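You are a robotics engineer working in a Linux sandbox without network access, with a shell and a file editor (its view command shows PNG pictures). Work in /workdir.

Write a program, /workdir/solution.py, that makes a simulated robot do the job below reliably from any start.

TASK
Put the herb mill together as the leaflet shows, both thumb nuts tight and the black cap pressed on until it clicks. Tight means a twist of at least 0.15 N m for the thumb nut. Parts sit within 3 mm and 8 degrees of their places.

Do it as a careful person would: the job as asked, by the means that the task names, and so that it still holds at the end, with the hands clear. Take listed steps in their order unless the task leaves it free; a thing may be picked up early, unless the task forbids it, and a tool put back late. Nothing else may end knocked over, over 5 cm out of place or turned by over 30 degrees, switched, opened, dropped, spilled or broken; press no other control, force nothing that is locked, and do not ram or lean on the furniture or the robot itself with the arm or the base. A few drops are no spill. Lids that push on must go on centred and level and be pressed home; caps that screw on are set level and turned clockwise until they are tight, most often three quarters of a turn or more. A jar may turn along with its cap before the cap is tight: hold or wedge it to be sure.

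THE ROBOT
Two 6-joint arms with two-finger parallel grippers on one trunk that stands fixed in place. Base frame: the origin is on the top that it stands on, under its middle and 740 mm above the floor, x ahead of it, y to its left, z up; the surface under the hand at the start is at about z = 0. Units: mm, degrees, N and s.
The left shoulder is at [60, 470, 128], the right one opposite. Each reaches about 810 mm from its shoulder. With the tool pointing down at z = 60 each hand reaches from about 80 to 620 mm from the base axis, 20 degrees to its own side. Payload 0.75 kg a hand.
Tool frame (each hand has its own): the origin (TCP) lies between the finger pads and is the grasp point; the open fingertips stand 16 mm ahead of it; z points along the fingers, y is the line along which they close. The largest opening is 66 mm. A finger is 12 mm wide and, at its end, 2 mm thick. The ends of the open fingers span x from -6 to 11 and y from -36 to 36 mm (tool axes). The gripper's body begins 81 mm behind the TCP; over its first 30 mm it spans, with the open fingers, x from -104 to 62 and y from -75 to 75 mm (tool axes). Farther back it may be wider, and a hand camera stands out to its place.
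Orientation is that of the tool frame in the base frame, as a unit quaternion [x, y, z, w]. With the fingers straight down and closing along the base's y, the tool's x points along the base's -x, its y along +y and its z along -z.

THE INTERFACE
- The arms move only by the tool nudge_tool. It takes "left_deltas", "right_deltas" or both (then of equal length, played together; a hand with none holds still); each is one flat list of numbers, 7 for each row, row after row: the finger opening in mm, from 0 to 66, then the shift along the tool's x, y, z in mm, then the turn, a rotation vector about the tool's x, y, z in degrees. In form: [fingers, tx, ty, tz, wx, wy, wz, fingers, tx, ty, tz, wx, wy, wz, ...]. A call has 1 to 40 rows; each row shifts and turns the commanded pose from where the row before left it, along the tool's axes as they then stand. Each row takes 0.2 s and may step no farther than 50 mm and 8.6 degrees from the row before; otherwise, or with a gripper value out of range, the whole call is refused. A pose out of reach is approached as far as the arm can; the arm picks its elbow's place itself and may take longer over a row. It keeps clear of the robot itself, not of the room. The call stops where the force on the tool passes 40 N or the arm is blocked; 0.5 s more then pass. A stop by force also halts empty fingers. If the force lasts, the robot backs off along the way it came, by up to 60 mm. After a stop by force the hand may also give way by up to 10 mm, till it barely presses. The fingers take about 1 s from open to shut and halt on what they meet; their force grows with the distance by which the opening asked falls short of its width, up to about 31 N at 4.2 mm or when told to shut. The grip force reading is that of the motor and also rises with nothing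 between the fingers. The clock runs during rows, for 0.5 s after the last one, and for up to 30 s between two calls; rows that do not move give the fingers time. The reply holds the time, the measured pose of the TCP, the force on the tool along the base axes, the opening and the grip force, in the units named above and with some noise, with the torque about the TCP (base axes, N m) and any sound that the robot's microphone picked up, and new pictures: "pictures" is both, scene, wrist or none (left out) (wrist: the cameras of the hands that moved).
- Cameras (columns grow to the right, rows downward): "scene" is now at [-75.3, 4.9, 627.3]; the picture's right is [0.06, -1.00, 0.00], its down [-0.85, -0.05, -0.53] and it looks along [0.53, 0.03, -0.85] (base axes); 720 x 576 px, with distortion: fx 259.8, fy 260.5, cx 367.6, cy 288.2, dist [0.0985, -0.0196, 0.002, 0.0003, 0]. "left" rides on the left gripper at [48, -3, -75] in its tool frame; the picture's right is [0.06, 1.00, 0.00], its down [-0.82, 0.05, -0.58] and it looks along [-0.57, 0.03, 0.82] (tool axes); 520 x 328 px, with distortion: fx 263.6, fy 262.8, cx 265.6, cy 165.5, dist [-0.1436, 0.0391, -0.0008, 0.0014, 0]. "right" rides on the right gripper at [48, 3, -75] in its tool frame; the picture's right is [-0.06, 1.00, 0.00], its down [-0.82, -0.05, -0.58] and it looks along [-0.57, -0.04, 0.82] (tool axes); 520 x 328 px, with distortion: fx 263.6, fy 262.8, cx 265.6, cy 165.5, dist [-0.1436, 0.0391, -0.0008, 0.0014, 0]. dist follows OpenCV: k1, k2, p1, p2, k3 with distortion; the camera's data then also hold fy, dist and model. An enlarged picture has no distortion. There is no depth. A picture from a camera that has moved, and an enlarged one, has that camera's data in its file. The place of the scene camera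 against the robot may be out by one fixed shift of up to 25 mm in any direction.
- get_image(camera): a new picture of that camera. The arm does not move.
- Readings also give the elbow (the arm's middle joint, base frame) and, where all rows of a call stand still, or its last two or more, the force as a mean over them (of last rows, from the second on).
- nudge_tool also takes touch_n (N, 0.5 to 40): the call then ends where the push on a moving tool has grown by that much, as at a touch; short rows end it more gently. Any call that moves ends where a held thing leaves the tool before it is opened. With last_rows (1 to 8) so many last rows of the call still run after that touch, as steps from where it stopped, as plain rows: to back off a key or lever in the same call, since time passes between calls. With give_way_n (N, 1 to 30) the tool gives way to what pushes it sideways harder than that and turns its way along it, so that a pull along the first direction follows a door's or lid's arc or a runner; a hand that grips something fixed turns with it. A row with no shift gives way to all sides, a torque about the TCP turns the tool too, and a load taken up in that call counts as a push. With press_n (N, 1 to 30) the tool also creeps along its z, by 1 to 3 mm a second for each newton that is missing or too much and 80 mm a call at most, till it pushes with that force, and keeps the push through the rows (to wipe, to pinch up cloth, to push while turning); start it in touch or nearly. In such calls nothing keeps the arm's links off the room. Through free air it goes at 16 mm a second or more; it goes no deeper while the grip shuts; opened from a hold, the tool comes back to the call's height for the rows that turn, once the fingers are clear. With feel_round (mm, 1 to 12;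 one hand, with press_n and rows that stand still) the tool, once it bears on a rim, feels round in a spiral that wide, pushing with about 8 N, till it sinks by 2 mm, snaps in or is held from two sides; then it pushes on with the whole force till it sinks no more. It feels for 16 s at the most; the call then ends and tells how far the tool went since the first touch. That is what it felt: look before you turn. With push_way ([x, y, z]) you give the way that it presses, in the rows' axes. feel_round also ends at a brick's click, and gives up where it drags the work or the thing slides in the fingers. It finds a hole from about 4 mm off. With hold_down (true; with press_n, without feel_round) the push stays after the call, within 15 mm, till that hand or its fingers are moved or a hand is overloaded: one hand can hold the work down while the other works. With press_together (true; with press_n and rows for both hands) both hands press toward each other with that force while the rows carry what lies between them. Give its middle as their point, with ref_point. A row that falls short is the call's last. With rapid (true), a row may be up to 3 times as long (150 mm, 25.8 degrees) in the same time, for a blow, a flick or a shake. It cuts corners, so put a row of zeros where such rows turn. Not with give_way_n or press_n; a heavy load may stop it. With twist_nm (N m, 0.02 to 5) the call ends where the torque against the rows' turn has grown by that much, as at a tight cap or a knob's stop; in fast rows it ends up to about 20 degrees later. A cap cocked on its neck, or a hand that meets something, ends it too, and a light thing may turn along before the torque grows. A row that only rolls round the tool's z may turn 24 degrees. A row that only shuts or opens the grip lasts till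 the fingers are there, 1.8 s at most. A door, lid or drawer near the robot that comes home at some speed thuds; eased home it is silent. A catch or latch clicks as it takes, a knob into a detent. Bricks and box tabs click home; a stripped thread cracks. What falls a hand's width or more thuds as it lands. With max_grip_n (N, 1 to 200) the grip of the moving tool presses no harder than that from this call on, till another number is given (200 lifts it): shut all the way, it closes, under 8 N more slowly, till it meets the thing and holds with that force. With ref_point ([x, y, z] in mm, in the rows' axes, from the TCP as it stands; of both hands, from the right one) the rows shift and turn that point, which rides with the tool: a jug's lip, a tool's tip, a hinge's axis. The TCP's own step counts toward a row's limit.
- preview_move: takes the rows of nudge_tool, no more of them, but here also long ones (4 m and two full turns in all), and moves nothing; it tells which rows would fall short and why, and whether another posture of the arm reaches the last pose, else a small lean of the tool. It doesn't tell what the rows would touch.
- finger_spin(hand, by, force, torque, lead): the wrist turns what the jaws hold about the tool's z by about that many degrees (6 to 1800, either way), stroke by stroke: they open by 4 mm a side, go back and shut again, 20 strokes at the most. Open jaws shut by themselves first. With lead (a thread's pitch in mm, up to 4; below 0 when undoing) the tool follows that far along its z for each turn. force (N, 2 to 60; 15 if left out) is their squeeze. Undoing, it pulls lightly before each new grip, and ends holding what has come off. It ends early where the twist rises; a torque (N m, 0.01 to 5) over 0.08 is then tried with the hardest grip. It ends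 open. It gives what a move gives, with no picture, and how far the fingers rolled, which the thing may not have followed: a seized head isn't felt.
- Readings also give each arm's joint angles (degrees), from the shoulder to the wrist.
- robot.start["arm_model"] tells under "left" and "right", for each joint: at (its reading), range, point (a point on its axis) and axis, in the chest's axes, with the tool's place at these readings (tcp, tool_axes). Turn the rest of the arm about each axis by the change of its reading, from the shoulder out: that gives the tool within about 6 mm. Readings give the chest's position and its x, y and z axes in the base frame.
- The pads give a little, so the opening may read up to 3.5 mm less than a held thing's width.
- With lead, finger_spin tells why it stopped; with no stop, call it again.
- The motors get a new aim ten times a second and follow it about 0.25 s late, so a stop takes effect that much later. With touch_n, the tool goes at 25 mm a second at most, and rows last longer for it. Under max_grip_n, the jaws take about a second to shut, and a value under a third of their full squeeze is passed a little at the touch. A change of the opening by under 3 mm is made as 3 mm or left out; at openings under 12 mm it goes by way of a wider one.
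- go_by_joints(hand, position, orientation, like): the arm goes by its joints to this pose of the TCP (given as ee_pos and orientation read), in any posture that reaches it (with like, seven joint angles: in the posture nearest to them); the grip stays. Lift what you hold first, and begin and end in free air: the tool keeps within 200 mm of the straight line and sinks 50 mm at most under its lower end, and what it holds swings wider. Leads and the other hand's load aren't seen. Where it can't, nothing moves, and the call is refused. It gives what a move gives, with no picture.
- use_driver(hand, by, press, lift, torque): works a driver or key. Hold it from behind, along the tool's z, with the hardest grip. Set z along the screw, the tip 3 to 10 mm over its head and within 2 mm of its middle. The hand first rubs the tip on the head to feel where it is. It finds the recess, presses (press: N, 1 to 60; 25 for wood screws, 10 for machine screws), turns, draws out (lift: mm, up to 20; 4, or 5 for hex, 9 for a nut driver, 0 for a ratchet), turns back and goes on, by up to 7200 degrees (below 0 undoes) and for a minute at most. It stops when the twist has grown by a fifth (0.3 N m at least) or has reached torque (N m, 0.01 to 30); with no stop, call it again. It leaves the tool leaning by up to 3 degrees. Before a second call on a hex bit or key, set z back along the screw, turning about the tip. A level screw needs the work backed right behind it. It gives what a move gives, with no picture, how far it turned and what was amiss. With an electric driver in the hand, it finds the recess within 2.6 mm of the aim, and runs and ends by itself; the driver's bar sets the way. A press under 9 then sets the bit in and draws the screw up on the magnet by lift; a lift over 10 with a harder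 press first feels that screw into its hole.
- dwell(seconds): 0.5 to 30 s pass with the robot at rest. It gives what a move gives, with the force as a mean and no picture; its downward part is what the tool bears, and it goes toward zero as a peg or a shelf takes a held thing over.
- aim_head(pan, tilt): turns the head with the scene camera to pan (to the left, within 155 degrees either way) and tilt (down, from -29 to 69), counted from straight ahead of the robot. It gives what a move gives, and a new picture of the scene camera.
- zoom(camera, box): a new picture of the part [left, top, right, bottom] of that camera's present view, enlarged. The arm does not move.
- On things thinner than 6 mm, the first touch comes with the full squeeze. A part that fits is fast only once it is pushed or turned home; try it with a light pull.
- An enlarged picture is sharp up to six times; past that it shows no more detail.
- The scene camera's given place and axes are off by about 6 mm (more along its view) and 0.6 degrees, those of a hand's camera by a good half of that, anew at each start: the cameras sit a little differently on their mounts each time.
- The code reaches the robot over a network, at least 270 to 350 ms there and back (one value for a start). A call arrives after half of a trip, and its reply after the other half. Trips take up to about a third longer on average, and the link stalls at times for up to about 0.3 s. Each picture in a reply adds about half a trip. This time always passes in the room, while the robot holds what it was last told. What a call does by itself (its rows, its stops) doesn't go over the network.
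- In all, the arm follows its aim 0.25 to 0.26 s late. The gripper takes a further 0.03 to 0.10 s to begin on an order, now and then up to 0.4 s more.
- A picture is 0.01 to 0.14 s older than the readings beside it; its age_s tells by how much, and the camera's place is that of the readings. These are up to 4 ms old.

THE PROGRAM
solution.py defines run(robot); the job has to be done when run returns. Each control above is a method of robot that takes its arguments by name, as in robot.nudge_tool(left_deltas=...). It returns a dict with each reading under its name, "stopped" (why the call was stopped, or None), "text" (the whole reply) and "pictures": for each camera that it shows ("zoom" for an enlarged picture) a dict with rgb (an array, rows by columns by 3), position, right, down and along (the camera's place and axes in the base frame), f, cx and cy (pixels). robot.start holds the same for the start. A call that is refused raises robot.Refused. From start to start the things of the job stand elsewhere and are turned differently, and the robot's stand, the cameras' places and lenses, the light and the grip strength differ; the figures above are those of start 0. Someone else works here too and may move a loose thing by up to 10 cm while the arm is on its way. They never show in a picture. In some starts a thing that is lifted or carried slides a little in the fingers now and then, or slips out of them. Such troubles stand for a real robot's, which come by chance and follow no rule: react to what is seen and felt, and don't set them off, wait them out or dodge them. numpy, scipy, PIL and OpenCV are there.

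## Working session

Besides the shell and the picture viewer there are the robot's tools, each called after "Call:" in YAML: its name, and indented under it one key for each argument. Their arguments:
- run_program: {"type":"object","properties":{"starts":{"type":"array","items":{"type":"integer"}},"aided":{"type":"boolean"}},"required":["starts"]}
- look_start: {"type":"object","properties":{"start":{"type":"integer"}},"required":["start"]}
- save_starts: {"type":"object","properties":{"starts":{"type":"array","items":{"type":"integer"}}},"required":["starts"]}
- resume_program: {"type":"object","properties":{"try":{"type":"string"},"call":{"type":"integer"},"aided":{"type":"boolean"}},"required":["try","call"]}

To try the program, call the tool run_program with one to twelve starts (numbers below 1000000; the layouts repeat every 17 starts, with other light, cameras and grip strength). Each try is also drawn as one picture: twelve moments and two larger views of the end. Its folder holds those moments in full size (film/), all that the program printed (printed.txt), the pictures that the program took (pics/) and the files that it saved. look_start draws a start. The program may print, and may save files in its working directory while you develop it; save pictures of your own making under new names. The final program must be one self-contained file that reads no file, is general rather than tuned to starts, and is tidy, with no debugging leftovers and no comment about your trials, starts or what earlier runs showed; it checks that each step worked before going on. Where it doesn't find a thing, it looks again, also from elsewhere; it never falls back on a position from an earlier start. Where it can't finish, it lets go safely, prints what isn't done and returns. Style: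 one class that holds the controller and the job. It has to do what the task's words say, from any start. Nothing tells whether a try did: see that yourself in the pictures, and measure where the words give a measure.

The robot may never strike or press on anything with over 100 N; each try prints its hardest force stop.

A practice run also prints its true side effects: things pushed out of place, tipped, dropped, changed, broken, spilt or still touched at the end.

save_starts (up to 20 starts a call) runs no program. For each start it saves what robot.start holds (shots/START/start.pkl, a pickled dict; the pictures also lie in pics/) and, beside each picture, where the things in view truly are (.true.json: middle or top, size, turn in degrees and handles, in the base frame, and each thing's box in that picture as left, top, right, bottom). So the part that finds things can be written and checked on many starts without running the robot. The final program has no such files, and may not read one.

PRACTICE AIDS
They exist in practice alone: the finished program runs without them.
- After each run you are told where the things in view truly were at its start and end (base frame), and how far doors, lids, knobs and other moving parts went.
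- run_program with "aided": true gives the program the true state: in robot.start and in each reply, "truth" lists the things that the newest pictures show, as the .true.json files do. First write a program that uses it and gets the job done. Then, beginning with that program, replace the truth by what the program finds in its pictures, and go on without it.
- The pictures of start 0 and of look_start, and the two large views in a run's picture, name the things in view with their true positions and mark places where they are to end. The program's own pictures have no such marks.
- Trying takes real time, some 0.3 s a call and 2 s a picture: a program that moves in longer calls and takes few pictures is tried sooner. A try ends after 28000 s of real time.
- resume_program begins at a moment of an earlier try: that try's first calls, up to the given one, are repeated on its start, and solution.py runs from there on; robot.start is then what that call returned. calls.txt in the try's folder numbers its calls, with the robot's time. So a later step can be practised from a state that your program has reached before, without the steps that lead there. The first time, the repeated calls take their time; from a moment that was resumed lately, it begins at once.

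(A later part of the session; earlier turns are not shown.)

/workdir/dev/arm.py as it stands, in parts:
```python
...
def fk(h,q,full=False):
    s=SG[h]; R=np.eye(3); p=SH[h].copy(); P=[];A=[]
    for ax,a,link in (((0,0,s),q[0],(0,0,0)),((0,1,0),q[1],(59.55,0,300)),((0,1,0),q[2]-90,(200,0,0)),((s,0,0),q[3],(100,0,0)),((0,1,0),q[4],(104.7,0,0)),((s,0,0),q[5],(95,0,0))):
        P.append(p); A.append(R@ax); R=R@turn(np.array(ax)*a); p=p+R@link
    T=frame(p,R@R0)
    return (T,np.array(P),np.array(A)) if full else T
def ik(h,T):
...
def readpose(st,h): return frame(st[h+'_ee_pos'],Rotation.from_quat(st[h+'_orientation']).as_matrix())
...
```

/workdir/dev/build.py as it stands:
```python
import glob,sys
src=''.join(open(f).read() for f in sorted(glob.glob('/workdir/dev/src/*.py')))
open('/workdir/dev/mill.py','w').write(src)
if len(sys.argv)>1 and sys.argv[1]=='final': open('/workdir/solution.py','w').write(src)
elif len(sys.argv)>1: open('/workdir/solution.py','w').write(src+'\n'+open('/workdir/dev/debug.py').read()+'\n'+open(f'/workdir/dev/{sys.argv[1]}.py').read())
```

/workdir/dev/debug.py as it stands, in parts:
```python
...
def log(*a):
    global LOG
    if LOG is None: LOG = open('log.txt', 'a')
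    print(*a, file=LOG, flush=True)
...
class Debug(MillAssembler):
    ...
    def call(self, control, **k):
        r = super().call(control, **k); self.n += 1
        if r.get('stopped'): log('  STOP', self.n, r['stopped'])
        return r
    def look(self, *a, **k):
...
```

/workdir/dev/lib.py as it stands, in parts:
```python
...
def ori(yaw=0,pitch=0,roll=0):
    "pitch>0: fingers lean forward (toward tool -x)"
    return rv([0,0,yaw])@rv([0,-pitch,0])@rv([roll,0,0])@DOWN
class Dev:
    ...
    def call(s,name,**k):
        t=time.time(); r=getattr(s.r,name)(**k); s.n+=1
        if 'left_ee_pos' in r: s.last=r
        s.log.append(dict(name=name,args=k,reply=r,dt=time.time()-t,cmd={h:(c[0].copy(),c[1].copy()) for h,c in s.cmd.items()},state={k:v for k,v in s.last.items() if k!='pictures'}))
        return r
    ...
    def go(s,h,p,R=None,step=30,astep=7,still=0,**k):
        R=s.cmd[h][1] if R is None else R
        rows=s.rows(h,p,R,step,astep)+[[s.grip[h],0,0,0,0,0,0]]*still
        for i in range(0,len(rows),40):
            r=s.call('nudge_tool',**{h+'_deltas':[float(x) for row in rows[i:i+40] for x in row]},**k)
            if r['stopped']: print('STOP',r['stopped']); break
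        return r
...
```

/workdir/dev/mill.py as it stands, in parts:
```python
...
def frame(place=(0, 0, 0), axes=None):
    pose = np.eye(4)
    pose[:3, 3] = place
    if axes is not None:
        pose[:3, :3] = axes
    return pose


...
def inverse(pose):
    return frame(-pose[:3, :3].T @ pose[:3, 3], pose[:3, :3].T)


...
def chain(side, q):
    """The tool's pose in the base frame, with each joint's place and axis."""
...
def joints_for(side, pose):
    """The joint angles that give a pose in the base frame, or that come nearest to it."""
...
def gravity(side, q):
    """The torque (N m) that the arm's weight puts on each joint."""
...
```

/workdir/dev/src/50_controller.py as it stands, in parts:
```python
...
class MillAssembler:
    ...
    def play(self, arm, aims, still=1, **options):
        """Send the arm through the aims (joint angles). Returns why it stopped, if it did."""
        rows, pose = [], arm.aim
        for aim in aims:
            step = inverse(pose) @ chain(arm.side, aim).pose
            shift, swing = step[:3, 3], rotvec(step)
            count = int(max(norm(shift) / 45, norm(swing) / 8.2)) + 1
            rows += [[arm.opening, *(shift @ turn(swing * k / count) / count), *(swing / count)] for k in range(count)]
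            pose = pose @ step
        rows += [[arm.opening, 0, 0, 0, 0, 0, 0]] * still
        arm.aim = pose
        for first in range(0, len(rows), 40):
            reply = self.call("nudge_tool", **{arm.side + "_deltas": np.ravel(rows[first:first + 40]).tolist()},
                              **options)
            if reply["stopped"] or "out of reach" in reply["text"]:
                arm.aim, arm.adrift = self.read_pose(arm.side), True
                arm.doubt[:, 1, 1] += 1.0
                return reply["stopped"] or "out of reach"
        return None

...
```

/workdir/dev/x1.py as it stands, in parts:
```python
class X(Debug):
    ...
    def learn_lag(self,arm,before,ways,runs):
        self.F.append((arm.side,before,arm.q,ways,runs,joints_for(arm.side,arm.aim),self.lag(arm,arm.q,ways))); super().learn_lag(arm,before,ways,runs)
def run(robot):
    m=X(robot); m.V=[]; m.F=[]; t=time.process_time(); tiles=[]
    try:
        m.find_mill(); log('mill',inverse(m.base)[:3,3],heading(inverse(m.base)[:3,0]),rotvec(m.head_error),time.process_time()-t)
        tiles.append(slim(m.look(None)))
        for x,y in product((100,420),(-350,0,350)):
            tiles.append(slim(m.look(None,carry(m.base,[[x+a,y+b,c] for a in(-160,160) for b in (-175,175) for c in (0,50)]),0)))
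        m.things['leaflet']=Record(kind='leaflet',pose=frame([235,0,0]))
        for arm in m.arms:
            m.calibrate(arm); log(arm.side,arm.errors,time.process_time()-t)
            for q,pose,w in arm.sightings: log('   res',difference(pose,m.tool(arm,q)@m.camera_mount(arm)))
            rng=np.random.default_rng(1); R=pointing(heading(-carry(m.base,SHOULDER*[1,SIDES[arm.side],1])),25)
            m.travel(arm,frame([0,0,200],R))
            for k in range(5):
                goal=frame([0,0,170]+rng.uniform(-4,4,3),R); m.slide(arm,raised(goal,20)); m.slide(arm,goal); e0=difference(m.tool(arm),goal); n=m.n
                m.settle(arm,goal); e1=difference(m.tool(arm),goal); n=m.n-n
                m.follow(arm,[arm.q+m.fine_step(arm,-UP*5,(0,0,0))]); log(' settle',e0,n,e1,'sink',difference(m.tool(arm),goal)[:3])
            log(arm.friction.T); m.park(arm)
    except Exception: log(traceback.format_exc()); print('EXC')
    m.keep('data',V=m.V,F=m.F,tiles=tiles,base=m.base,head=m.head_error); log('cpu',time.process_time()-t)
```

Call:
run_program:
  starts: [0,8]

```text
start 0: the program ran to its end; ended at 33 s after 22 calls; force stops 0; side effects: none; picture: runs/011_start0/film.png
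truly, at the start (base frame, mm): mill box middle [183.0, 183.0, 19.0], turned 138.0 degrees; burr spindle middle [199.0, 79.0, 58.0], turned 59.0 degrees; burr ring middle [225.0, -64.0, 10.0], turned 167.0 degrees; mill hopper middle [428.0, 297.0, 24.0], turned 131.0 degrees; hopper lid middle [269.0, 396.0, 8.0], turned 68.0 degrees; setting collar middle [192.0, -374.0, 5.0], turned 9.0 degrees; crank handle middle [208.0, -218.0, 17.0], turned 106.0 degrees; thumb nut middle [453.0, -339.0, 7.0], turned -11.0 degrees; thumb nut middle [442.0, -225.0, 7.0], turned -4.0 degrees; spindle cap middle [443.0, -42.0, 8.0], turned 48.0 degrees; spindle rest middle [420.0, -130.0, 11.0], turned -90.0 degrees; leaflet middle [627.0, 25.0, 133.0], turned -91.0 degrees
truly, at the end (base frame, mm): mill box middle [183.0, 183.0, 19.0], turned 138.0 degrees; burr spindle middle [199.0, 79.0, 58.0], turned 59.0 degrees; burr ring middle [225.0, -64.0, 10.0], turned 167.0 degrees; mill hopper middle [428.0, 297.0, 24.0], turned 131.0 degrees; hopper lid middle [269.0, 396.0, 8.0], turned 68.0 degrees; setting collar middle [192.0, -374.0, 5.0], turned 9.0 degrees; crank handle middle [208.0, -218.0, 17.0], turned 106.0 degrees; thumb nut middle [453.0, -339.0, 7.0], turned -11.0 degrees; thumb nut middle [442.0, -225.0, 7.0], turned -4.0 degrees; spindle cap middle [443.0, -42.0, 8.0], turned 48.0 degrees; spindle rest middle [420.0, -130.0, 11.0], turned -90.0 degrees; leaflet middle [627.0, 25.0, 133.0], turned -91.0 degrees
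EXC

start 8: the program ran to its end; ended at 35 s after 22 calls; force stops 0; side effects: none; picture: runs/011_start8/film.png
truly, at the start (base frame, mm): mill box middle [151.0, -98.0, 19.0], turned 86.0 degrees; burr spindle middle [98.0, -176.0, 58.0], turned -109.0 degrees; burr ring middle [339.0, -245.0, 10.0], turned 162.0 degrees; mill hopper middle [270.0, 404.0, 24.0], turned 25.0 degrees; hopper lid middle [90.0, 247.0, 8.0], turned 2.0 degrees; setting collar middle [55.0, 129.0, 5.0], turned -100.0 degrees; crank handle middle [257.0, -186.0, 17.0], turned 56.0 degrees; thumb nut middle [267.0, -281.0, 7.0], turned -22.0 degrees; thumb nut middle [2.0, -137.0, 7.0], turned 74.0 degrees; spindle cap middle [257.0, -385.0, 8.0], turned -115.0 degrees; leaflet middle [428.0, 77.0, 133.0], turned -93.0 degrees; spindle rest middle [270.0, -80.0, 11.0], turned -90.0 degrees; leaflet middle [741.0, 80.0, 133.0], turned 90.0 degrees
truly, at the end (base frame, mm): mill box middle [151.0, -98.0, 19.0], turned 86.0 degrees; burr spindle middle [98.0, -176.0, 58.0], turned -109.0 degrees; burr ring middle [339.0, -245.0, 10.0], turned 162.0 degrees; mill hopper middle [270.0, 404.0, 24.0], turned 25.0 degrees; hopper lid middle [90.0, 247.0, 8.0], turned 2.0 degrees; setting collar middle [55.0, 129.0, 5.0], turned -100.0 degrees; crank handle middle [257.0, -186.0, 17.0], turned 56.0 degrees; thumb nut middle [267.0, -281.0, 7.0], turned -22.0 degrees; thumb nut middle [2.0, -137.0, 7.0], turned 74.0 degrees; spindle cap middle [257.0, -385.0, 8.0], turned -115.0 degrees; leaflet middle [428.0, 77.0, 133.0], turned -93.0 degrees; spindle rest middle [270.0, -80.0, 11.0], turned -90.0 degrees
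EXC
```

```bash
cd /workdir; cat runs/011_start0/log.txt; tail -n 12 runs/011_start8/log.txt
```

```text
mill [358.62  43.15   0.  ] 0.028701433140151108 [-0.78  0.32 -0.03] 1.6726973019999998
 mount [ 1.52 -1.45 -2.23 -0.14 -0.02 -0.2 ] [np.float64(0.7891956777637775), np.float64(0.8512661128913105)] [0.43 0.63 0.43 0.27 0.31 0.27]
 sight left [55.22  9.02 85.1  -0.38 70.55 -0.32] q 0.88 [11.02 18.84 -1.37  0.77 -0.01 -2.32] [1.01 0.94 0.81 0.26 0.25 0.17]
 sight left [ 76.59  19.17  78.07 -29.5   79.33  84.91] q 0.86 [ 0.66 -1.88 -1.19  0.33  0.35 -0.1 ] [0.51 1.49 0.81 0.28 0.23 0.25]
Traceback (most recent call last):
  File "solution.py", line 951, in run
    m.calibrate(arm); log(arm.side,arm.errors,time.process_time()-t)
    ~~~~~~~~~~~^^^^^
  File "solution.py", line 854, in calibrate
    self.travel(arm, done[-1], 25)
    ~~~~~~~~~~~^^^^^^^^^^^^^^^^^^^
  File "solution.py", line 763, in travel
    self.follow(arm, path, still=0)
    ~~~~~~~~~~~^^^^^^^^^^^^^^^^^^^^
  File "solution.py", line 634, in follow
    stopped = self.play(arm, aims, still)
  File "solution.py", line 602, in play
    shift, swing = step[:3, 3], rotvec(step)
                                ~~~~~~^^^^^^
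  File "solution.py", line 26, in rotvec
    return Rotation.from_matrix(pose[:3, :3]).as_rotvec(degrees=True)
           ~~~~~~~~~~~~~~~~~~~~^^^^^^^^^^^^^^
  File "scipy/spatial/transform/_rotation.pyx", line 1143, in scipy.spatial.transform._rotation.Rotation.from_matrix
ValueError: Non-positive determinant (left-handed or null coordinate frame) in rotation matrix 0: [[ 0. -0.  0.]
 [-0.  0. -0.]
 [ 0. -0.  0.]].

cpu 3.803106145
  File "solution.py", line 602, in play
    shift, swing = step[:3, 3], rotvec(step)
                                ~~~~~~^^^^^^
  File "solution.py", line 26, in rotvec
    return Rotation.from_matrix(pose[:3, :3]).as_rotvec(degrees=True)
           ~~~~~~~~~~~~~~~~~~~~^^^^^^^^^^^^^^
  File "scipy/spatial/transform/_rotation.pyx", line 1143, in scipy.spatial.transform._rotation.Rotation.from_matrix
ValueError: Non-positive determinant (left-handed or null coordinate frame) in rotation matrix 0: [[ 0.  0. -0.]
 [ 0.  0. -0.]
 [-0. -0.  0.]].

cpu 3.7950712679999996
```

```bash
cd /workdir/dev; python3 - <<'E'
p='src/50_controller.py'; s=open(p).read()
s=s.replace("""        rows, pose = [], arm.aim
        for aim in aims:
            step = inverse(pose) @ chain(arm.side, aim).pose
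""","""        rows = []
        for aim in aims:
            pose = chain(arm.side, aim).pose
            step, arm.aim = inverse(arm.aim) @ pose, pose
""").replace("""            pose = pose @ step
""","").replace("""        arm.aim = pose
        for first""","""        for first""")
open(p,'w').write(s)
E
python3 build.py x1
```

```text
(no output)
```

Call:
run_program:
  starts: [0]

```text
start 0: the program ran to its end; ended at 144 s after 83 calls; force stops 0; side effects: none; picture: runs/012_start0/film.png
truly, at the start (base frame, mm): mill box middle [183.0, 183.0, 19.0], turned 138.0 degrees; burr spindle middle [199.0, 79.0, 58.0], turned 59.0 degrees; burr ring middle [225.0, -64.0, 10.0], turned 167.0 degrees; mill hopper middle [428.0, 297.0, 24.0], turned 131.0 degrees; hopper lid middle [269.0, 396.0, 8.0], turned 68.0 degrees; setting collar middle [192.0, -374.0, 5.0], turned 9.0 degrees; crank handle middle [208.0, -218.0, 17.0], turned 106.0 degrees; thumb nut middle [453.0, -339.0, 7.0], turned -11.0 degrees; thumb nut middle [442.0, -225.0, 7.0], turned -4.0 degrees; spindle cap middle [443.0, -42.0, 8.0], turned 48.0 degrees; spindle rest middle [420.0, -130.0, 11.0], turned -90.0 degrees; leaflet middle [627.0, 25.0, 133.0], turned -91.0 degrees
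truly, at the end (base frame, mm): mill box middle [183.0, 183.0, 19.0], turned 138.0 degrees; burr spindle middle [199.0, 79.0, 58.0], turned 59.0 degrees; burr ring middle [225.0, -64.0, 10.0], turned 167.0 degrees; mill hopper middle [428.0, 297.0, 24.0], turned 131.0 degrees; hopper lid middle [269.0, 396.0, 8.0], turned 68.0 degrees; setting collar middle [192.0, -374.0, 5.0], turned 9.0 degrees; crank handle middle [208.0, -218.0, 17.0], turned 106.0 degrees; thumb nut middle [453.0, -339.0, 7.0], turned -11.0 degrees; thumb nut middle [442.0, -225.0, 7.0], turned -4.0 degrees; spindle rest middle [420.0, -130.0, 11.0], turned -90.0 degrees; leaflet middle [627.0, 25.0, 133.0], turned -91.0 degrees
EXC
```

```bash
cd /workdir; cat runs/012_start0/log.txt
```

```text
mill [358.53  43.19   0.  ] 0.03042428528418852 [-0.77  0.31 -0.03] 1.6238893060000001
 mount [ 1.54 -1.46 -2.2  -0.14 -0.03 -0.22] [np.float64(0.788973919169758), np.float64(0.8405614944334362)] [0.43 0.63 0.43 0.27 0.31 0.27]
 sight left [55.41  8.91 85.35 -0.65 70.7   0.6 ] q 0.88 [11.19 18.88 -1.58  0.72 -0.04 -2.36] [1.01 0.95 0.84 0.27 0.25 0.17]
 sight left [ 33.22  19.3   78.03  29.97  79.34 -86.86] q 0.88 [ 4.5   1.01 -0.18 -0.68  0.13 -0.13] [0.84 0.59 0.74 0.17 0.2  0.16]
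 sight left [ 76.58  19.78  77.71 -29.39  79.32  85.11] q 0.84 [-0.21 -3.31 -0.15  0.33 -0.49  0.04] [0.31 0.9  0.48 0.17 0.14 0.15]
 sight left [ 57.88  34.09  43.13  -0.51 103.86  63.27] q 0.88 [-1.32 -1.78  2.34  0.09  0.07  0.02] [1.11 1.   0.45 0.23 0.29 0.1 ]
 sight left [ 52.28  33.57  44.83   0.3  101.98 -62.78] q 0.92 [1.11 0.44 1.06 0.16 0.05 0.11] [1.73 0.94 0.72 0.24 0.44 0.15]
 sight left [ 38.97   2.7  102.81  25.65  55.79 -56.61] q 0.90 [-0.71  0.38 -0.49 -0.05 -0.07  0.03] [0.67 0.35 0.48 0.12 0.14 0.12]
left [10.47 13.41 -0.   -0.44 -0.1   0.4   0.52  0.23 -3.05  3.24 -1.53 -2.91 -0.17  0.04 -0.2 ] 5.138242642
   res [-0.74 -0.21 -0.64  0.04 -0.15  0.11]
   res [ 2.02  0.2  -0.52 -0.13  0.35 -0.14]
   res [-0.37 -0.74 -1.04  0.09 -0.23  0.04]
   res [-0.94 -0.86  0.41  0.12 -0.02  0.01]
   res [0.72 0.15 0.66 0.11 0.05 0.07]
   res [-0.31  0.2  -0.22 -0.03 -0.02  0.  ]
 settle [ 0.26  0.16  0.75 -0.02 -0.32 -0.35] 7 [-0.24  0.17 -0.34  0.14 -0.25 -0.29] sink [-0.67  1.08 -6.5 ]
 settle [-1.4   0.46 -0.56  0.07  0.09  0.16] 7 [ 0.71  0.37  0.41  0.05 -0.57 -0.04] sink [ 1.3   0.49 -2.48]
 settle [ 1.97 -0.71 -1.18  0.17 -0.38 -0.16] 4 [ 0.06 -0.04  0.33  0.14  0.18  0.04] sink [-0.58  1.18 -7.32]
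 settle [-0.35  0.41  0.71  0.03  0.24  0.13] 2 [-0.15 -0.09  1.01 -0.22  0.24  0.1 ] sink [ 0.55  0.02 -1.29]
 settle [-0.87  0.57 -2.32  0.26 -0.15 -0.03] 7 [-0.75 -0.13 -0.94 -0.42 -0.47  0.  ] sink [-0.46 -0.31 -6.31]
[[ 0.   -0.23 -0.16 -0.78 -0.91  0.  ]
 [ 0.33  0.12  1.13 -0.84 -0.61  1.39]
 [ 0.34  0.57  0.33  0.1   0.19  0.24]]
 mount [ 0.94  0.29 -7.49  0.12 -0.12  0.1 ] [np.float64(0.8413937034317577), np.float64(0.7973672061504425)] [0.48 0.68 0.49 0.3  0.33 0.27]
 sight right [60.39 23.47 63.42 -0.37 77.66  0.35] q 0.87 [ 8.65  8.9   1.06 -0.    0.17  2.56] [1.16 1.29 1.06 0.34 0.31 0.22]
 sight right [ 40.27  35.65  51.78  29.08  87.23 -79.14] q 0.89 [ 1.96 -1.44 -0.61  0.72 -0.37 -0.03] [0.73 0.52 0.67 0.16 0.21 0.14]
Traceback (most recent call last):
  File "solution.py", line 950, in run
    m.calibrate(arm); log(arm.side,arm.errors,time.process_time()-t)
    ~~~~~~~~~~~^^^^^
  File "solution.py", line 853, in calibrate
    self.travel(arm, done[-1], 25)
    ~~~~~~~~~~~^^^^^^^^^^^^^^^^^^^
  File "solution.py", line 762, in travel
    self.follow(arm, path, still=0)
    ~~~~~~~~~~~^^^^^^^^^^^^^^^^^^^^
  File "solution.py", line 635, in follow
    raise RuntimeError(f"the {arm.side} arm was stopped: {stopped}")
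RuntimeError: the right arm was stopped: out of reach

cpu 7.308146687000001
```

```bash
cd /workdir; ls runs/012_start0 | head -30; tail -n 3 runs/012_start0/calls.txt | cut -c1-600; cd dev; cat > t10.py <<'E'
from mill import *
import pickle
np.set_printoptions(precision=2,suppress=True,linewidth=220)
D=pickle.load(open('../runs/012_start0/data.pkl','rb'))
for side,before,q,ways,runs,aim,lag in D['F'][:42]:
    print(side[0],'dq',q-before,'ways',ways.astype(int),'lag+sag',aim-q+gravity(side,q)*[0,.216,.25,.73,1.5,0])
E
python3 t10.py
```

```text
calls.txt
data.pkl
film
film.png
log.txt
o0020_mill.jpg
o0022_mill.jpg
o0024_mill.jpg
o0026_mill.jpg
o0028_mill.jpg
o0030_mill.jpg
o0080_mill.jpg
o0082_mill.jpg
pics
printed.txt
solution.py
81 137.2 s nudge_tool
82 137.6 s zoom
83 144.1 s nudge_tool
l dq [-31.26 -31.78  -1.1    0.62   1.47 -51.  ] ways [-1 -1 -1  1  1 -1] lag+sag [ 0.11 -0.15 -0.33 -0.25  0.75  0.11]
r dq [-33.68 -44.75  18.08   0.58  -5.11 -53.18] ways [-1 -1  1  1 -1 -1] lag+sag [ 0.1  -0.09  0.64 -0.19  0.43  0.01]
l dq [ 35.74  28.95  15.29  -1.06 -28.91   1.  ] ways [ 1  1  1 -1 -1  1] lag+sag [ 0.26  0.58  1.53  0.12 -0.28 -0.09]
l dq [-22.23  10.52  -7.55  30.5    8.88 -87.46] ways [-1  1 -1  1  1 -1] lag+sag [-0.34  1.09  0.11  0.25  0.06 -0.19]
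l dq [ 43.37   0.51  -0.46 -59.4    0.04 171.96] ways [ 1  1 -1 -1  1  1] lag+sag [ 0.67  1.08  0.35 -0.49  0.13  1.81]
l dq [-18.67  14.19 -34.49  28.82  24.49 -21.83] ways [-1  1 -1  1  1 -1] lag+sag [ 0.05  0.3   1.62  0.2  -1.41  0.83]
l dq [  -5.68   -0.49    1.63    0.82   -1.72 -125.92] ways [-1 -1  1  1 -1 -1] lag+sag [ 0.02 -1.32  2.49 -0.17 -1.54  0.66]
l dq [-13.38 -30.77  57.83  25.36 -45.96   6.11] ways [-1 -1  1  1 -1  1] lag+sag [ 0.32 -1.21  1.92 -0.14 -1.18  1.22]
l dq [ 18.72  13.64 -26.32 -26.22   5.24  61.28] ways [ 1  1 -1 -1  1  1] lag+sag [ 0.7   0.44  0.95 -1.17 -0.37  1.98]
l dq [-0.33 -0.5   3.29 -0.87 -2.9   0.73] ways [-1 -1  1 -1 -1  1] lag+sag [ 0.14 -0.83  1.78 -1.06 -0.33  1.68]
l dq [-0.05  0.79  2.92 -0.13 -3.16 -0.5 ] ways [-1  1  1  0 -1 -1] lag+sag [ 0.15  0.62  1.73 -0.84 -0.38  1.63]
l dq [ 0.02  0.08 -0.13  0.38  0.4  -0.08] ways [0 0 0 1 0 0] lag+sag [ 0.41 -0.25  1.42 -1.11 -0.72  1.76]
l dq [ 0.03 -0.    0.03 -0.48 -0.04  0.11] ways [ 0  0  0 -1 -1  0] lag+sag [ 0.4  -0.17  1.26 -0.97 -0.63  1.57]
l dq [-0.01  0.01 -0.06 -0.02  0.05  0.1 ] ways [ 0  0  0  1 -1  0] lag+sag [ 0.44 -0.18  1.35 -0.92 -0.83  1.58]
l dq [-0.   -0.07  0.04  0.23 -0.08 -0.09] ways [ 0  0  0  1 -1  0] lag+sag [ 0.43 -0.1   1.26 -1.05 -0.8   1.78]
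l dq [-0.01 -0.05  0.12 -0.27 -0.47  0.05] ways [ 0  1  0 -1 -1  0] lag+sag [ 0.43  0.74  1.17 -0.89 -0.4   1.63]
l dq [ 0.05  0.08  0.04 -0.23  0.01  0.04] ways [0 1 0 1 1 0] lag+sag [ 0.37  0.71  1.25 -0.54 -0.11  1.64]
l dq [-0.    0.04  0.01  0.29  0.2   0.04] ways [0 0 0 1 1 0] lag+sag [ 0.43 -0.12  1.29 -0.78 -0.22  1.64]
l dq [-0.01  0.65 -0.08 -0.01  0.54 -0.01] ways [0 1 0 0 1 0] lag+sag [ 0.44  0.58  1.37 -0.8  -0.61  1.69]
l dq [-0.18  0.21 -5.39  0.44  4.15 -0.02] ways [-1  1 -1  1  1  1] lag+sag [ 0.24  0.51  0.85 -0.92 -0.33  1.96]
l dq [ 0.22  0.2   3.46 -0.31 -3.6   0.52] ways [ 1  1  1 -1 -1  1] lag+sag [ 0.59  0.72  1.51 -0.81 -0.64  1.59]
l dq [-0.07  0.06 -0.1   0.02 -0.24 -0.12] ways [ 0  0  0 -1 -1  0] lag+sag [ 0.47 -0.19  1.26 -1.2  -0.76  1.75]
l dq [ 0.01  0.01 -0.05 -0.    0.04  0.01] ways [ 0  0  0 -1  0  0] lag+sag [ 0.4  -0.13  1.22 -1.17 -0.57  1.62]
l dq [ 0.01 -0.06  0.1  -0.44 -0.03 -0.04] ways [ 0  0  0 -1  1  0] lag+sag [ 0.4  -0.06  1.07 -0.83 -0.3   1.66]
l dq [ 0.02  0.01 -0.07  0.03  0.14  0.11] ways [ 0  0  0  1 -1  0] lag+sag [ 0.39 -0.14  1.23 -0.64 -0.88  1.52]
l dq [ 0.06 -0.03  0.01  0.27 -0.57  0.18] ways [ 0  0  0  1 -1  0] lag+sag [ 0.35 -0.09  1.16 -0.81 -0.34  1.45]
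l dq [-0.09  0.05 -0.06  0.13  0.51 -0.25] ways [ 0  1  0 -1  1  0] lag+sag [ 0.5   0.65  1.22 -1.4  -0.29  1.88]
l dq [ 0.03 -0.06  0.11 -0.51 -0.17 -0.04] ways [ 0  0  0 -1  0  0] lag+sag [ 0.38 -0.04  1.05 -0.85 -0.26  1.66]
l dq [ 0.01  0.36 -0.09 -0.23  0.12  0.15] ways [0 1 0 0 1 0] lag+sag [ 0.4   0.83  1.26 -0.68 -0.27  1.47]
l dq [-0.06 -0.81 -3.3   1.15  3.92 -0.3 ] ways [-1 -1 -1  1  1 -1] lag+sag [ 0.18 -0.96  0.94 -1.08 -0.28  1.44]
l dq [-0.03  0.66  3.12 -0.71 -3.79 -0.11] ways [ 0  1  1 -1 -1  0] lag+sag [ 0.43  0.41  1.92 -0.77 -0.45  1.76]
l dq [-0.06 -0.18 -0.07  0.32  0.49 -0.03] ways [ 0 -1  0  1  1  0] lag+sag [ 0.46 -1.01  1.46 -0.73 -0.23  1.64]
l dq [ 0.04 -0.07  0.05  0.27  0.26  0.09] ways [0 0 0 1 1 0] lag+sag [ 0.37 -0.16  1.34 -0.76 -0.41  1.52]
l dq [-0.02  0.03 -0.07 -0.03 -0.48 -0.06] ways [ 0  0  0 -1 -1  0] lag+sag [ 0.43 -0.26  1.46 -0.97 -0.33  1.67]
l dq [ 0.04  0.03  0.   -0.12  0.3   0.13] ways [0 1 0 0 1 0] lag+sag [ 0.37  0.58  1.39 -0.75 -0.23  1.48]
l dq [-0.06  0.72  0.03  0.15  0.55 -0.12] ways [0 1 0 0 1 0] lag+sag [ 0.47  0.4   1.36 -1.03 -0.69  1.73]
l dq [ 0.39 -2.75 -1.09 -0.43  1.91  0.63] ways [ 1 -1 -1 -1  1  1] lag+sag [ 0.85 -0.76  0.94 -0.98 -0.25  1.79]
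l dq [ 0.16  0.72  2.96  0.11 -3.11  0.16] ways [ 1  1  1 -1 -1  1] lag+sag [ 0.78  0.59  1.95 -1.14 -0.79  1.72]
l dq [ 0.01 -0.02  0.05 -0.09  0.04 -0.07] ways [ 0  0  0  0 -1  0] lag+sag [ 0.49 -0.12  1.39 -0.9  -0.89  1.66]
l dq [-0.05 -0.01 -0.01  0.27 -0.27 -0.05] ways [ 0  0  0  1 -1  0] lag+sag [ 0.55 -0.13  1.45 -1.09 -0.81  1.64]
l dq [ 0.    0.19  0.13 -0.24 -0.2   0.1 ] ways [0 1 0 0 1 0] lag+sag [ 0.49  0.9   1.32 -0.81 -0.2   1.5 ]
l dq [-0.01 -0.03 -3.77 -0.2   4.24 -0.16] ways [-1 -1 -1  1  1 -1] lag+sag [ 0.05 -1.12  1.6  -0.72 -1.07  1.15]
```

```bash
cd /workdir; cat > solution.py <<'E'
import sys; sys.path.insert(0,'/workdir/dev')
from lib import *
from arm import *
np.set_printoptions(precision=2,suppress=True,linewidth=220)
def run(robot):
    d=Dev(robot); h='left'; P=np.array([330,150,230.]); R=ori(-55,20); out=open('out.txt','w')
    def sync():
        d.call('go_by_joints',hand=h,position=list(P),orientation=list(Rot.from_matrix(R).as_quat())); d.cmd[h]=(P,R)
    sync(); q0=ik(h,frame(P,R)); Q=lambda:ik(h,readpose(d.last,h))
    print(robot.preview_move(left_deltas=[66,0,0,1,0,0,0.1,66,0,0,-900,0,0,0]),file=out)
    def goq(q,**k): T=fk(h,q); d.go(h,T[:3,3],T[:3,:3],**k)
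    for j,st,n in((5,.1,14),(3,.1,14),(4,.1,14),(4,-.3,6)):
        sync(); a=Q(); E=[]
        for i in range(n): goq(q0+np.eye(6)[j]*st*(i+1)); E.append(Q()-a)
        print('joint',j+1,st,'\n',np.array(E).T,file=out)
    sync(); E=[]
    for i in range(5):
        rows=d.rows(h,P+[0,90,0],ori(-55+24,20))+d.rows(h,P+[0,90,60],ori(-55+24,0))+d.rows(h,P+[0,0,60],R)+d.rows(h,P,R)
        d.call('nudge_tool',left_deltas=[float(x) for r in rows for x in r]); E.append(Q()-q0)
    print('loop\n',np.array(E).T,file=out)
    sync(); E=[]
    for i in range(5):
        rows=d.rows(h,P+[0,90,0],R)+d.rows(h,P+[0,90,60],R)+d.rows(h,P+[0,0,60],R)+d.rows(h,P,R)
        d.call('nudge_tool',left_deltas=[float(x) for r in rows for x in r]); E.append(Q()-q0)
    print('loop shift only\n',np.array(E).T,file=out)
    out.close()
E
```

```text
(no output)
```

Call:
run_program:
  starts: [0]

```text
start 0: the program ran to its end; ended at 93 s after 66 calls; force stops 0; side effects: none; picture: runs/013_start0/film.png
truly, at the start (base frame, mm): mill box middle [183.0, 183.0, 19.0], turned 138.0 degrees; burr spindle middle [199.0, 79.0, 58.0], turned 59.0 degrees; burr ring middle [225.0, -64.0, 10.0], turned 167.0 degrees; mill hopper middle [428.0, 297.0, 24.0], turned 131.0 degrees; hopper lid middle [269.0, 396.0, 8.0], turned 68.0 degrees; setting collar middle [192.0, -374.0, 5.0], turned 9.0 degrees; crank handle middle [208.0, -218.0, 17.0], turned 106.0 degrees; thumb nut middle [453.0, -339.0, 7.0], turned -11.0 degrees; thumb nut middle [442.0, -225.0, 7.0], turned -4.0 degrees; spindle cap middle [443.0, -42.0, 8.0], turned 48.0 degrees; spindle rest middle [420.0, -130.0, 11.0], turned -90.0 degrees; leaflet middle [627.0, 25.0, 133.0], turned -91.0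 degrees
truly, at the end (base frame, mm): mill box middle [183.0, 183.0, 19.0], turned 138.0 degrees; burr spindle middle [199.0, 79.0, 58.0], turned 59.0 degrees; burr ring middle [225.0, -64.0, 10.0], turned 167.0 degrees; mill hopper middle [428.0, 297.0, 24.0], turned 131.0 degrees; hopper lid middle [269.0, 396.0, 8.0], turned 68.0 degrees; setting collar middle [192.0, -374.0, 5.0], turned 9.0 degrees; crank handle middle [208.0, -218.0, 17.0], turned 106.0 degrees; thumb nut middle [453.0, -339.0, 7.0], turned -11.0 degrees; thumb nut middle [442.0, -225.0, 7.0], turned -4.0 degrees; spindle cap middle [443.0, -42.0, 8.0], turned 48.0 degrees; spindle rest middle [420.0, -130.0, 11.0], turned -90.0 degrees; leaflet middle [627.0, 25.0, 133.0], turned -91.0 degrees
```

```bash
cd /workdir; cat runs/013_start0/out.txt | cut -c1-1200
```

```text
{'stopped': None, 'text': 'left hand would fall short: row 2 (row 2: joint 5 at its end (1 is at the shoulder); short by 630.0 mm and 0.0 degrees; no clear posture reaches the last pose from here)', 'left hand would fall short': 'row 2 (row 2: joint 5 at its end (1 is at the shoulder); short by 630.0 mm and 0.0 degrees; no clear posture reaches the last pose from here)', 'pictures': {}}
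joint 6 0.1 
 [[ 0.   -0.01 -0.02 -0.2  -0.21 -0.22 -0.23 -0.24 -0.25 -0.25 -0.24 -0.24 -0.27 -0.27]
 [-0.03 -0.04 -0.06 -0.07 -0.08 -0.21 -0.22 -0.24 -0.25 -0.25 -0.26 -0.26 -0.27 -0.28]
 [ 0.03  0.05  0.07  0.08  0.1   0.2   0.22  0.24  0.24  0.22  0.21  0.21  0.23  0.21]
 [-0.    0.    0.01  0.07  0.07  0.1   0.1   0.11  0.11  0.11  0.04  0.04  0.21  0.21]
 [-0.01 -0.01 -0.01 -0.01 -0.01 -0.14 -0.14 -0.14 -0.13 -0.11 -0.21 -0.21 -0.2  -0.18]
 [ 0.   -0.01 -0.02 -0.22 -0.23  0.01  0.   -0.01 -0.02 -0.02  0.11  0.11  0.72  0.72]]
joint 4 0.1 
 [[-0.03 -0.04 -0.04 -0.02 -0.02 -0.03 -0.02  0.    0.02  0.02  0.02  0.02  0.03  0.03]
 [-0.   -0.02 -0.02 -0.09 -0.09 -0.1  -0.12 -0.15 -0.16 -0.17 -0.17 -0.17 -0.16 -0.16]
 [-0.02 -0.02 -0.05  0.03  0.01  0.01  0.02  0.02  0.04  0.02  0.02  0.02 -0.02 -0.04]
 [ 0.05  0.06  0.06  0.    0.    0.01  0.    0.38  0.33  0.33  0.33  0.63  0.63  0.63]
 [ 0.13  0.14  0.18  0.06  0.08  0.1   0.09  0.11  0.    0.02  0.02  0.16  0.18  0.2 ]
 [-0.04 -0.05 -0.05 -0.02 -0.02 -0.03 -0.01 -0.08 -0.05 -0.05 -0.05 -0.01 -0.    0.  ]]
joint 5 0.1 
 [[ 0.15  0.15  0.14  0.11  0.13  0.07  0.1   0.09  0.11  0.1   0.09  0.1   0.   -0.02]
 [-0.06 -0.06 -0.07 -0.07 -0.09 -0.09 -0.02 -0.01 -0.08 -0.07 -0.08 -0.09 -0.08 -0.14]
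 [ 0.03  0.03  0.05  0.04  0.05  0.06 -0.05 -0.1  -0.02 -0.04 -0.02  0.01 -0.    0.06]
 [-0.46 -0.46 -0.46 -0.45 -0.46 -0.41 -0.5  -0.49 -0.54 -0.54 -0.54 -0.54 -0.47 -0.5 ]
 [-0.06 -0.06 -0.07 -0.05 -0.05  0.68  0.87  0.91  0.79  0.79  0.79  0.77  1.51  1.39]
 [ 0.15  0.15  0.14  0.11  0.13  0.12  0.18  0.17  0.21  0.19  0.18  0.19  0.04 -0.03]]
joint 5 -0.3 
 [[-0.05  0.01 -0.03 -0.02 -0.03 -0.02]
 [-0.    0.06  0.01 -0.01 -0.01  0.01]
 [ 0.   -0.1   0.02 -0.03 -0.02 -0.04]
 [ 0.23  0.06  0.14  0.16  0.25 -0.04]
 [-0.44 -0.73 -1.31 -1.5  -1.67 -2.31]
 [-0.11  0.09 -0.04 -0.04 -0.13  0.04]]
loop
 [[-0.25 -0.33 -0.48 -0.43 -0.05]
 [ 1.56  1.76  1.55  1.45  1.53]
 [-0.42 -0.47 -0.44 -0.15 -0.27]
 [-0.1  -0.2  -0.04  0.19 -0.16]
 [ 0.9   0.69  0.93  0.67  0.77]
 [ 0.18 -0.04  0.04 -0.06  0.4 ]]
loop shift only
 [[-0.19 -0.1  -0.08 -0.15 -0.35]
 [ 0.61  0.42  0.6   0.6   0.55]
 [-0.28 -0.57 -0.03 -0.19 -0.18]
 [ 0.07  0.03  0.01  0.01  0.13]
 [ 0.52  1.    0.54  0.34  0.5 ]
 [ 0.11  0.22  0.23  0.16 -0.06]]
```

```bash
cd /workdir; cat > solution.py <<'E'
import sys; sys.path.insert(0,'/workdir/dev')
from lib import *
from arm import *
np.set_printoptions(precision=2,suppress=True,linewidth=220)
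def run(robot):
    d=Dev(robot); h='left'; P=np.array([300,200,260.]); R=ori(-55,20); out=open('out.txt','w')
    def sync():
        d.call('go_by_joints',hand=h,position=list(P),orientation=list(Rot.from_matrix(R).as_quat())); d.cmd[h]=(P,R)
    sync(); q0=ik(h,frame(P,R)); Q=lambda:ik(h,readpose(d.last,h))
    def rows(r,tag): d.call('nudge_tool',left_deltas=[float(x) for a in r for x in [66,*a]]); print(tag,Q()-q0,d.last['clock'],file=out)
    rows([[0]*6],'zero')
    for i in range(2): rows([[0,0,0,0,0,.04]]*40,'0.04x40')
    rows([[0,0,0,0,0,-3.2]],'back')
    for i in range(2): rows([[0,0,0,0,0,8]]*12,'+96'); rows([[0,0,0,0,0,-2.4]]*40,'-96')
    def goq(qs,tag):
        r=[]
        for q in qs: T=fk(h,q); r+=[x[1:] for x in d.rows(h,T[:3,3],T[:3,:3],45,8.2)]
        for i in range(0,len(r),40): rows(r[i:i+40],tag)
    sync(); q1=q0+[-20,10,-10,30,10,-85]
    for i in range(3):
        goq(np.linspace(q0,q1,15),'out'); goq(np.r_[np.linspace(q1,q0+[0,0,0,-30,0,60],24),np.linspace(q0+[0,0,0,-30,0,60],q0,12)],'home')
    out.close()
E
```

```text
(no output)
```

Call:
run_program:
  starts: [0]

```text
start 0: the program ran to its end; ended at 83 s after 16 calls; force stops 0; side effects: none; picture: runs/014_start0/film.png
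truly, at the start (base frame, mm): mill box middle [183.0, 183.0, 19.0], turned 138.0 degrees; burr spindle middle [199.0, 79.0, 58.0], turned 59.0 degrees; burr ring middle [225.0, -64.0, 10.0], turned 167.0 degrees; mill hopper middle [428.0, 297.0, 24.0], turned 131.0 degrees; hopper lid middle [269.0, 396.0, 8.0], turned 68.0 degrees; setting collar middle [192.0, -374.0, 5.0], turned 9.0 degrees; crank handle middle [208.0, -218.0, 17.0], turned 106.0 degrees; thumb nut middle [453.0, -339.0, 7.0], turned -11.0 degrees; thumb nut middle [442.0, -225.0, 7.0], turned -4.0 degrees; spindle cap middle [443.0, -42.0, 8.0], turned 48.0 degrees; spindle rest middle [420.0, -130.0, 11.0], turned -90.0 degrees; leaflet middle [627.0, 25.0, 133.0], turned -91.0 degrees
truly, at the end (base frame, mm): mill box middle [183.0, 183.0, 19.0], turned 138.0 degrees; burr spindle middle [199.0, 79.0, 58.0], turned 59.0 degrees; burr ring middle [225.0, -64.0, 10.0], turned 167.0 degrees; mill hopper middle [428.0, 297.0, 24.0], turned 131.0 degrees; hopper lid middle [269.0, 396.0, 8.0], turned 68.0 degrees; setting collar middle [192.0, -374.0, 5.0], turned 9.0 degrees; crank handle middle [208.0, -218.0, 17.0], turned 106.0 degrees; thumb nut middle [453.0, -339.0, 7.0], turned -11.0 degrees; thumb nut middle [442.0, -225.0, 7.0], turned -4.0 degrees; spindle cap middle [443.0, -42.0, 8.0], turned 48.0 degrees; spindle rest middle [420.0, -130.0, 11.0], turned -90.0 degrees; leaflet middle [627.0, 25.0, 133.0], turned -91.0 degrees
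```

```bash
cd /workdir; cat runs/014_start0/out.txt | cut -c1-1200
```

```text
zero [ 0.27  1.15  0.19 -0.05  0.14  0.09] 2.7
0.04x40 [ 0.14  0.96  0.33 -0.08  0.18 -1.23] 11.6
0.04x40 [ 0.03  0.88  0.44  0.06  0.13 -2.91] 20.5
back [-0.01  0.95  0.33  0.03  0.35 -0.6 ] 21.5
+96 [  0.07   0.92   0.33  -0.13  -0.01 -95.57] 24.8
-96 [ 0.03  0.81  0.46 -0.06  0.15 -0.56] 33.7
+96 [  0.06   0.78   0.49  -0.11   0.24 -95.72] 36.9
-96 [ 0.05  0.67  0.55 -0.04 -0.07 -0.45] 45.8
out [-19.64  10.37  -9.14  29.26   9.91 -84.41] 50.7
home [-0.18  0.88  0.27 -0.24  0.13  0.56] 58.8
out [-19.72  10.34  -9.15  29.42  10.   -84.62] 62.6
home [-0.33  1.17  0.13 -0.14  0.21  0.55] 70.7
out [-19.68  10.32  -8.98  29.6    9.86 -84.79] 74.5
home [ 0.08  1.18  0.09 -0.29  0.01  0.56] 82.7
```

```bash
cd /workdir/dev; python3 - <<'E'
p='debug.py'; s=open(p).read()
s=s.replace("""        if r.get('stopped'): log('  STOP', self.n, r['stopped'])
""","""        odd = [l for l in r['text'].split('\\n') if not l.startswith(('clock', 'left_', 'right_', 'chest', 'head pan', 'left joints', 'right joints'))]
        if control not in ('zoom', 'get_image', 'aim_head') and odd: log('  #%d' % self.n, control, ' | '.join(odd)[:400])
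""")
open(p,'w').write(s)
p='x1.py'; s=open(p).read()
s=s.replace("for k in range(5):","for k in range(0):").replace("super().learn_lag(arm,before,ways,runs)","super().learn_lag(arm,before,ways,runs); log('   lag',self.n,self.state['clock'],arm.q,joints_for(arm.side,arm.aim)-arm.q+gravity(arm.side,arm.q)*[0,.216,.25,.73,1.5,0])")
s=s.replace("for x,y in product((100,420),(-350,0,350)):","for x,y in ():")
open(p,'w').write(s)
E
python3 build.py x1
```

```text
(no output)
```

Call:
run_program:
  starts: [0]

```text
start 0: the program ran to its end; ended at 37 s after 17 calls; force stops 0; side effects: none; picture: runs/015_start0/film.png
truly, at the start (base frame, mm): mill box middle [183.0, 183.0, 19.0], turned 138.0 degrees; burr spindle middle [199.0, 79.0, 58.0], turned 59.0 degrees; burr ring middle [225.0, -64.0, 10.0], turned 167.0 degrees; mill hopper middle [428.0, 297.0, 24.0], turned 131.0 degrees; hopper lid middle [269.0, 396.0, 8.0], turned 68.0 degrees; setting collar middle [192.0, -374.0, 5.0], turned 9.0 degrees; crank handle middle [208.0, -218.0, 17.0], turned 106.0 degrees; thumb nut middle [453.0, -339.0, 7.0], turned -11.0 degrees; thumb nut middle [442.0, -225.0, 7.0], turned -4.0 degrees; spindle cap middle [443.0, -42.0, 8.0], turned 48.0 degrees; spindle rest middle [420.0, -130.0, 11.0], turned -90.0 degrees; leaflet middle [627.0, 25.0, 133.0], turned -91.0 degrees
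truly, at the end (base frame, mm): mill box middle [183.0, 183.0, 19.0], turned 138.0 degrees; burr spindle middle [199.0, 79.0, 58.0], turned 59.0 degrees; burr ring middle [225.0, -64.0, 10.0], turned 167.0 degrees; mill hopper middle [428.0, 297.0, 24.0], turned 131.0 degrees; hopper lid middle [269.0, 396.0, 8.0], turned 68.0 degrees; setting collar middle [192.0, -374.0, 5.0], turned 9.0 degrees; crank handle middle [208.0, -218.0, 17.0], turned 106.0 degrees; thumb nut middle [453.0, -339.0, 7.0], turned -11.0 degrees; thumb nut middle [442.0, -225.0, 7.0], turned -4.0 degrees; spindle cap middle [443.0, -42.0, 8.0], turned 48.0 degrees; spindle rest middle [420.0, -130.0, 11.0], turned -90.0 degrees; leaflet middle [627.0, 25.0, 133.0], turned -91.0 degrees
EXC
```

```bash
cd /workdir; grep -v "res \|sight" runs/015_start0/log.txt | cut -c1-450
```

```text
   lag 3 6.1 [ 19.76 -20.13  69.97   0.32  99.64  -0.28] [-0.01 -0.12 -0.25 -0.17  0.75  0.03]
   lag 5 11.0 [ 19.59 -20.37  70.14   0.31  99.49  -0.22] [ 0.16  0.11  0.48 -0.16  0.61 -0.03]
mill [358.63  43.21   0.  ] 0.03342624197347821 [-0.79  0.33 -0.04] 1.671510359
   lag 9 18.5 [55.24  8.61 85.38 -0.38 70.49  0.27] [0.22 0.88 1.27 0.02 0.1  0.19]
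 mount [ 1.53 -1.45 -2.19 -0.15 -0.02 -0.2 ] [np.float64(0.7717508751612298), np.float64(0.8713763543957804)] [0.42 0.63 0.43 0.27 0.31 0.26]
   lag 15 28.9 [ 32.86  19.72  77.95  30.22  79.6  -86.69] [-0.11  1.15 -0.11 -0.06  0.23 -0.39]
  #17 nudge_tool left hand out of reach, approached as far as the arm can: row 29 (row 29: the arm would meet the robot's body; short by 3.0 mm and 2.0 degrees)
Traceback (most recent call last):
  File "solution.py", line 951, in run
    m.calibrate(arm); log(arm.side,arm.errors,time.process_time()-t)
    ~~~~~~~~~~~^^^^^
  File "solution.py", line 853, in calibrate
    self.travel(arm, done[-1], 25)
    ~~~~~~~~~~~^^^^^^^^^^^^^^^^^^^
  File "solution.py", line 762, in travel
    self.follow(arm, path, still=0)
    ~~~~~~~~~~~^^^^^^^^^^^^^^^^^^^^
  File "solution.py", line 635, in follow
    raise RuntimeError(f"the {arm.side} arm was stopped: {stopped}")
RuntimeError: the left arm was stopped: out of reach

cpu 3.322297651
```

```bash
cd /workdir; cat > solution.py <<'E'
import sys; sys.path.insert(0,'/workdir/dev')
from lib import *
from arm import *
np.set_printoptions(precision=0,suppress=True,linewidth=220)
def run(robot):
    d=Dev(robot); h='left'; out=open('out.txt','w')
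    def sync(h,q):
        T=fk(h,np.array(q,float)); d.call('go_by_joints',hand=h,position=list(T[:3,3]),orientation=list(Rot.from_matrix(T[:3,:3]).as_quat())); d.cmd[h]=(T[:3,3],T[:3,:3])
    sync('right',[20,-20,70,0,100,0]); q0=np.array([55,9,85,0,70,0.]); sync(h,q0); c0=d.cmd[h]
    def scan(a,b):
        d.cmd[h]=c0; a=np.array(a,float); b=np.array(b,float); qs=np.r_[np.linspace(q0,a,11)[1:],np.linspace(a,b,31)[1:]]; r=[]
        for q in qs: T=fk(h,q); r+=d.rows(h,T[:3,3],T[:3,:3],n=1)
        t=robot.preview_move(left_deltas=[float(x) for k in r for x in k])['text']
        import re; m=re.search(r'\(row (\d+)',t)
        print(a,b,(qs[int(m.group(1))-1],fk(h,qs[int(m.group(1))-1])[:3,3],t[27:150]) if m else 'ok',file=out)
    scan([33,19,78,30,79,-87],[77,19,78,-30,79,85])
    scan([77,19,78,0,79,0],[77,19,78,-60,79,0]); scan([77,19,78,0,79,0],[77,19,78,0,79,160])
    for q5 in(30,80,100,116):
        for s in(1,-1): scan([55,9,65,0,q5,0],[55,9,65,0,q5,160*s])
    for s in(1,-1): scan([55,9,65,0,80,0],[55,9,65,100*s,80,0])
    for q2,q3,q5 in((19,78,79),(0,100,80),(-20,120,80),(35,50,90),(20,100,30)): scan([55,q2,q3,0,q5,0],[145,q2,q3,0,q5,0])
    scan([20,0,100,0,80,0],[20,-30,165,0,45,0]); scan([20,0,100,0,80,0],[20,-10,140,0,110,0]); scan([20,0,100,0,80,0],[20,25,125,0,30,0])
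    out.close()
E
```

```text
(no output)
```

Call:
run_program:
  starts: [0]

```text
start 0: the program ran to its end; ended at 11 s after 23 calls; force stops 0; side effects: none; picture: runs/016_start0/film.png
truly, at the start (base frame, mm): mill box middle [183.0, 183.0, 19.0], turned 138.0 degrees; burr spindle middle [199.0, 79.0, 58.0], turned 59.0 degrees; burr ring middle [225.0, -64.0, 10.0], turned 167.0 degrees; mill hopper middle [428.0, 297.0, 24.0], turned 131.0 degrees; hopper lid middle [269.0, 396.0, 8.0], turned 68.0 degrees; setting collar middle [192.0, -374.0, 5.0], turned 9.0 degrees; crank handle middle [208.0, -218.0, 17.0], turned 106.0 degrees; thumb nut middle [453.0, -339.0, 7.0], turned -11.0 degrees; thumb nut middle [442.0, -225.0, 7.0], turned -4.0 degrees; spindle cap middle [443.0, -42.0, 8.0], turned 48.0 degrees; spindle rest middle [420.0, -130.0, 11.0], turned -90.0 degrees; leaflet middle [627.0, 25.0, 133.0], turned -91.0 degrees
truly, at the end (base frame, mm): mill box middle [183.0, 183.0, 19.0], turned 138.0 degrees; burr spindle middle [199.0, 79.0, 58.0], turned 59.0 degrees; burr ring middle [225.0, -64.0, 10.0], turned 167.0 degrees; mill hopper middle [428.0, 297.0, 24.0], turned 131.0 degrees; hopper lid middle [269.0, 396.0, 8.0], turned 68.0 degrees; setting collar middle [192.0, -374.0, 5.0], turned 9.0 degrees; crank handle middle [208.0, -218.0, 17.0], turned 106.0 degrees; thumb nut middle [453.0, -339.0, 7.0], turned -11.0 degrees; thumb nut middle [442.0, -225.0, 7.0], turned -4.0 degrees; spindle cap middle [443.0, -42.0, 8.0], turned 48.0 degrees; spindle rest middle [420.0, -130.0, 11.0], turned -90.0 degrees; leaflet middle [627.0, 25.0, 133.0], turned -91.0 degrees
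```

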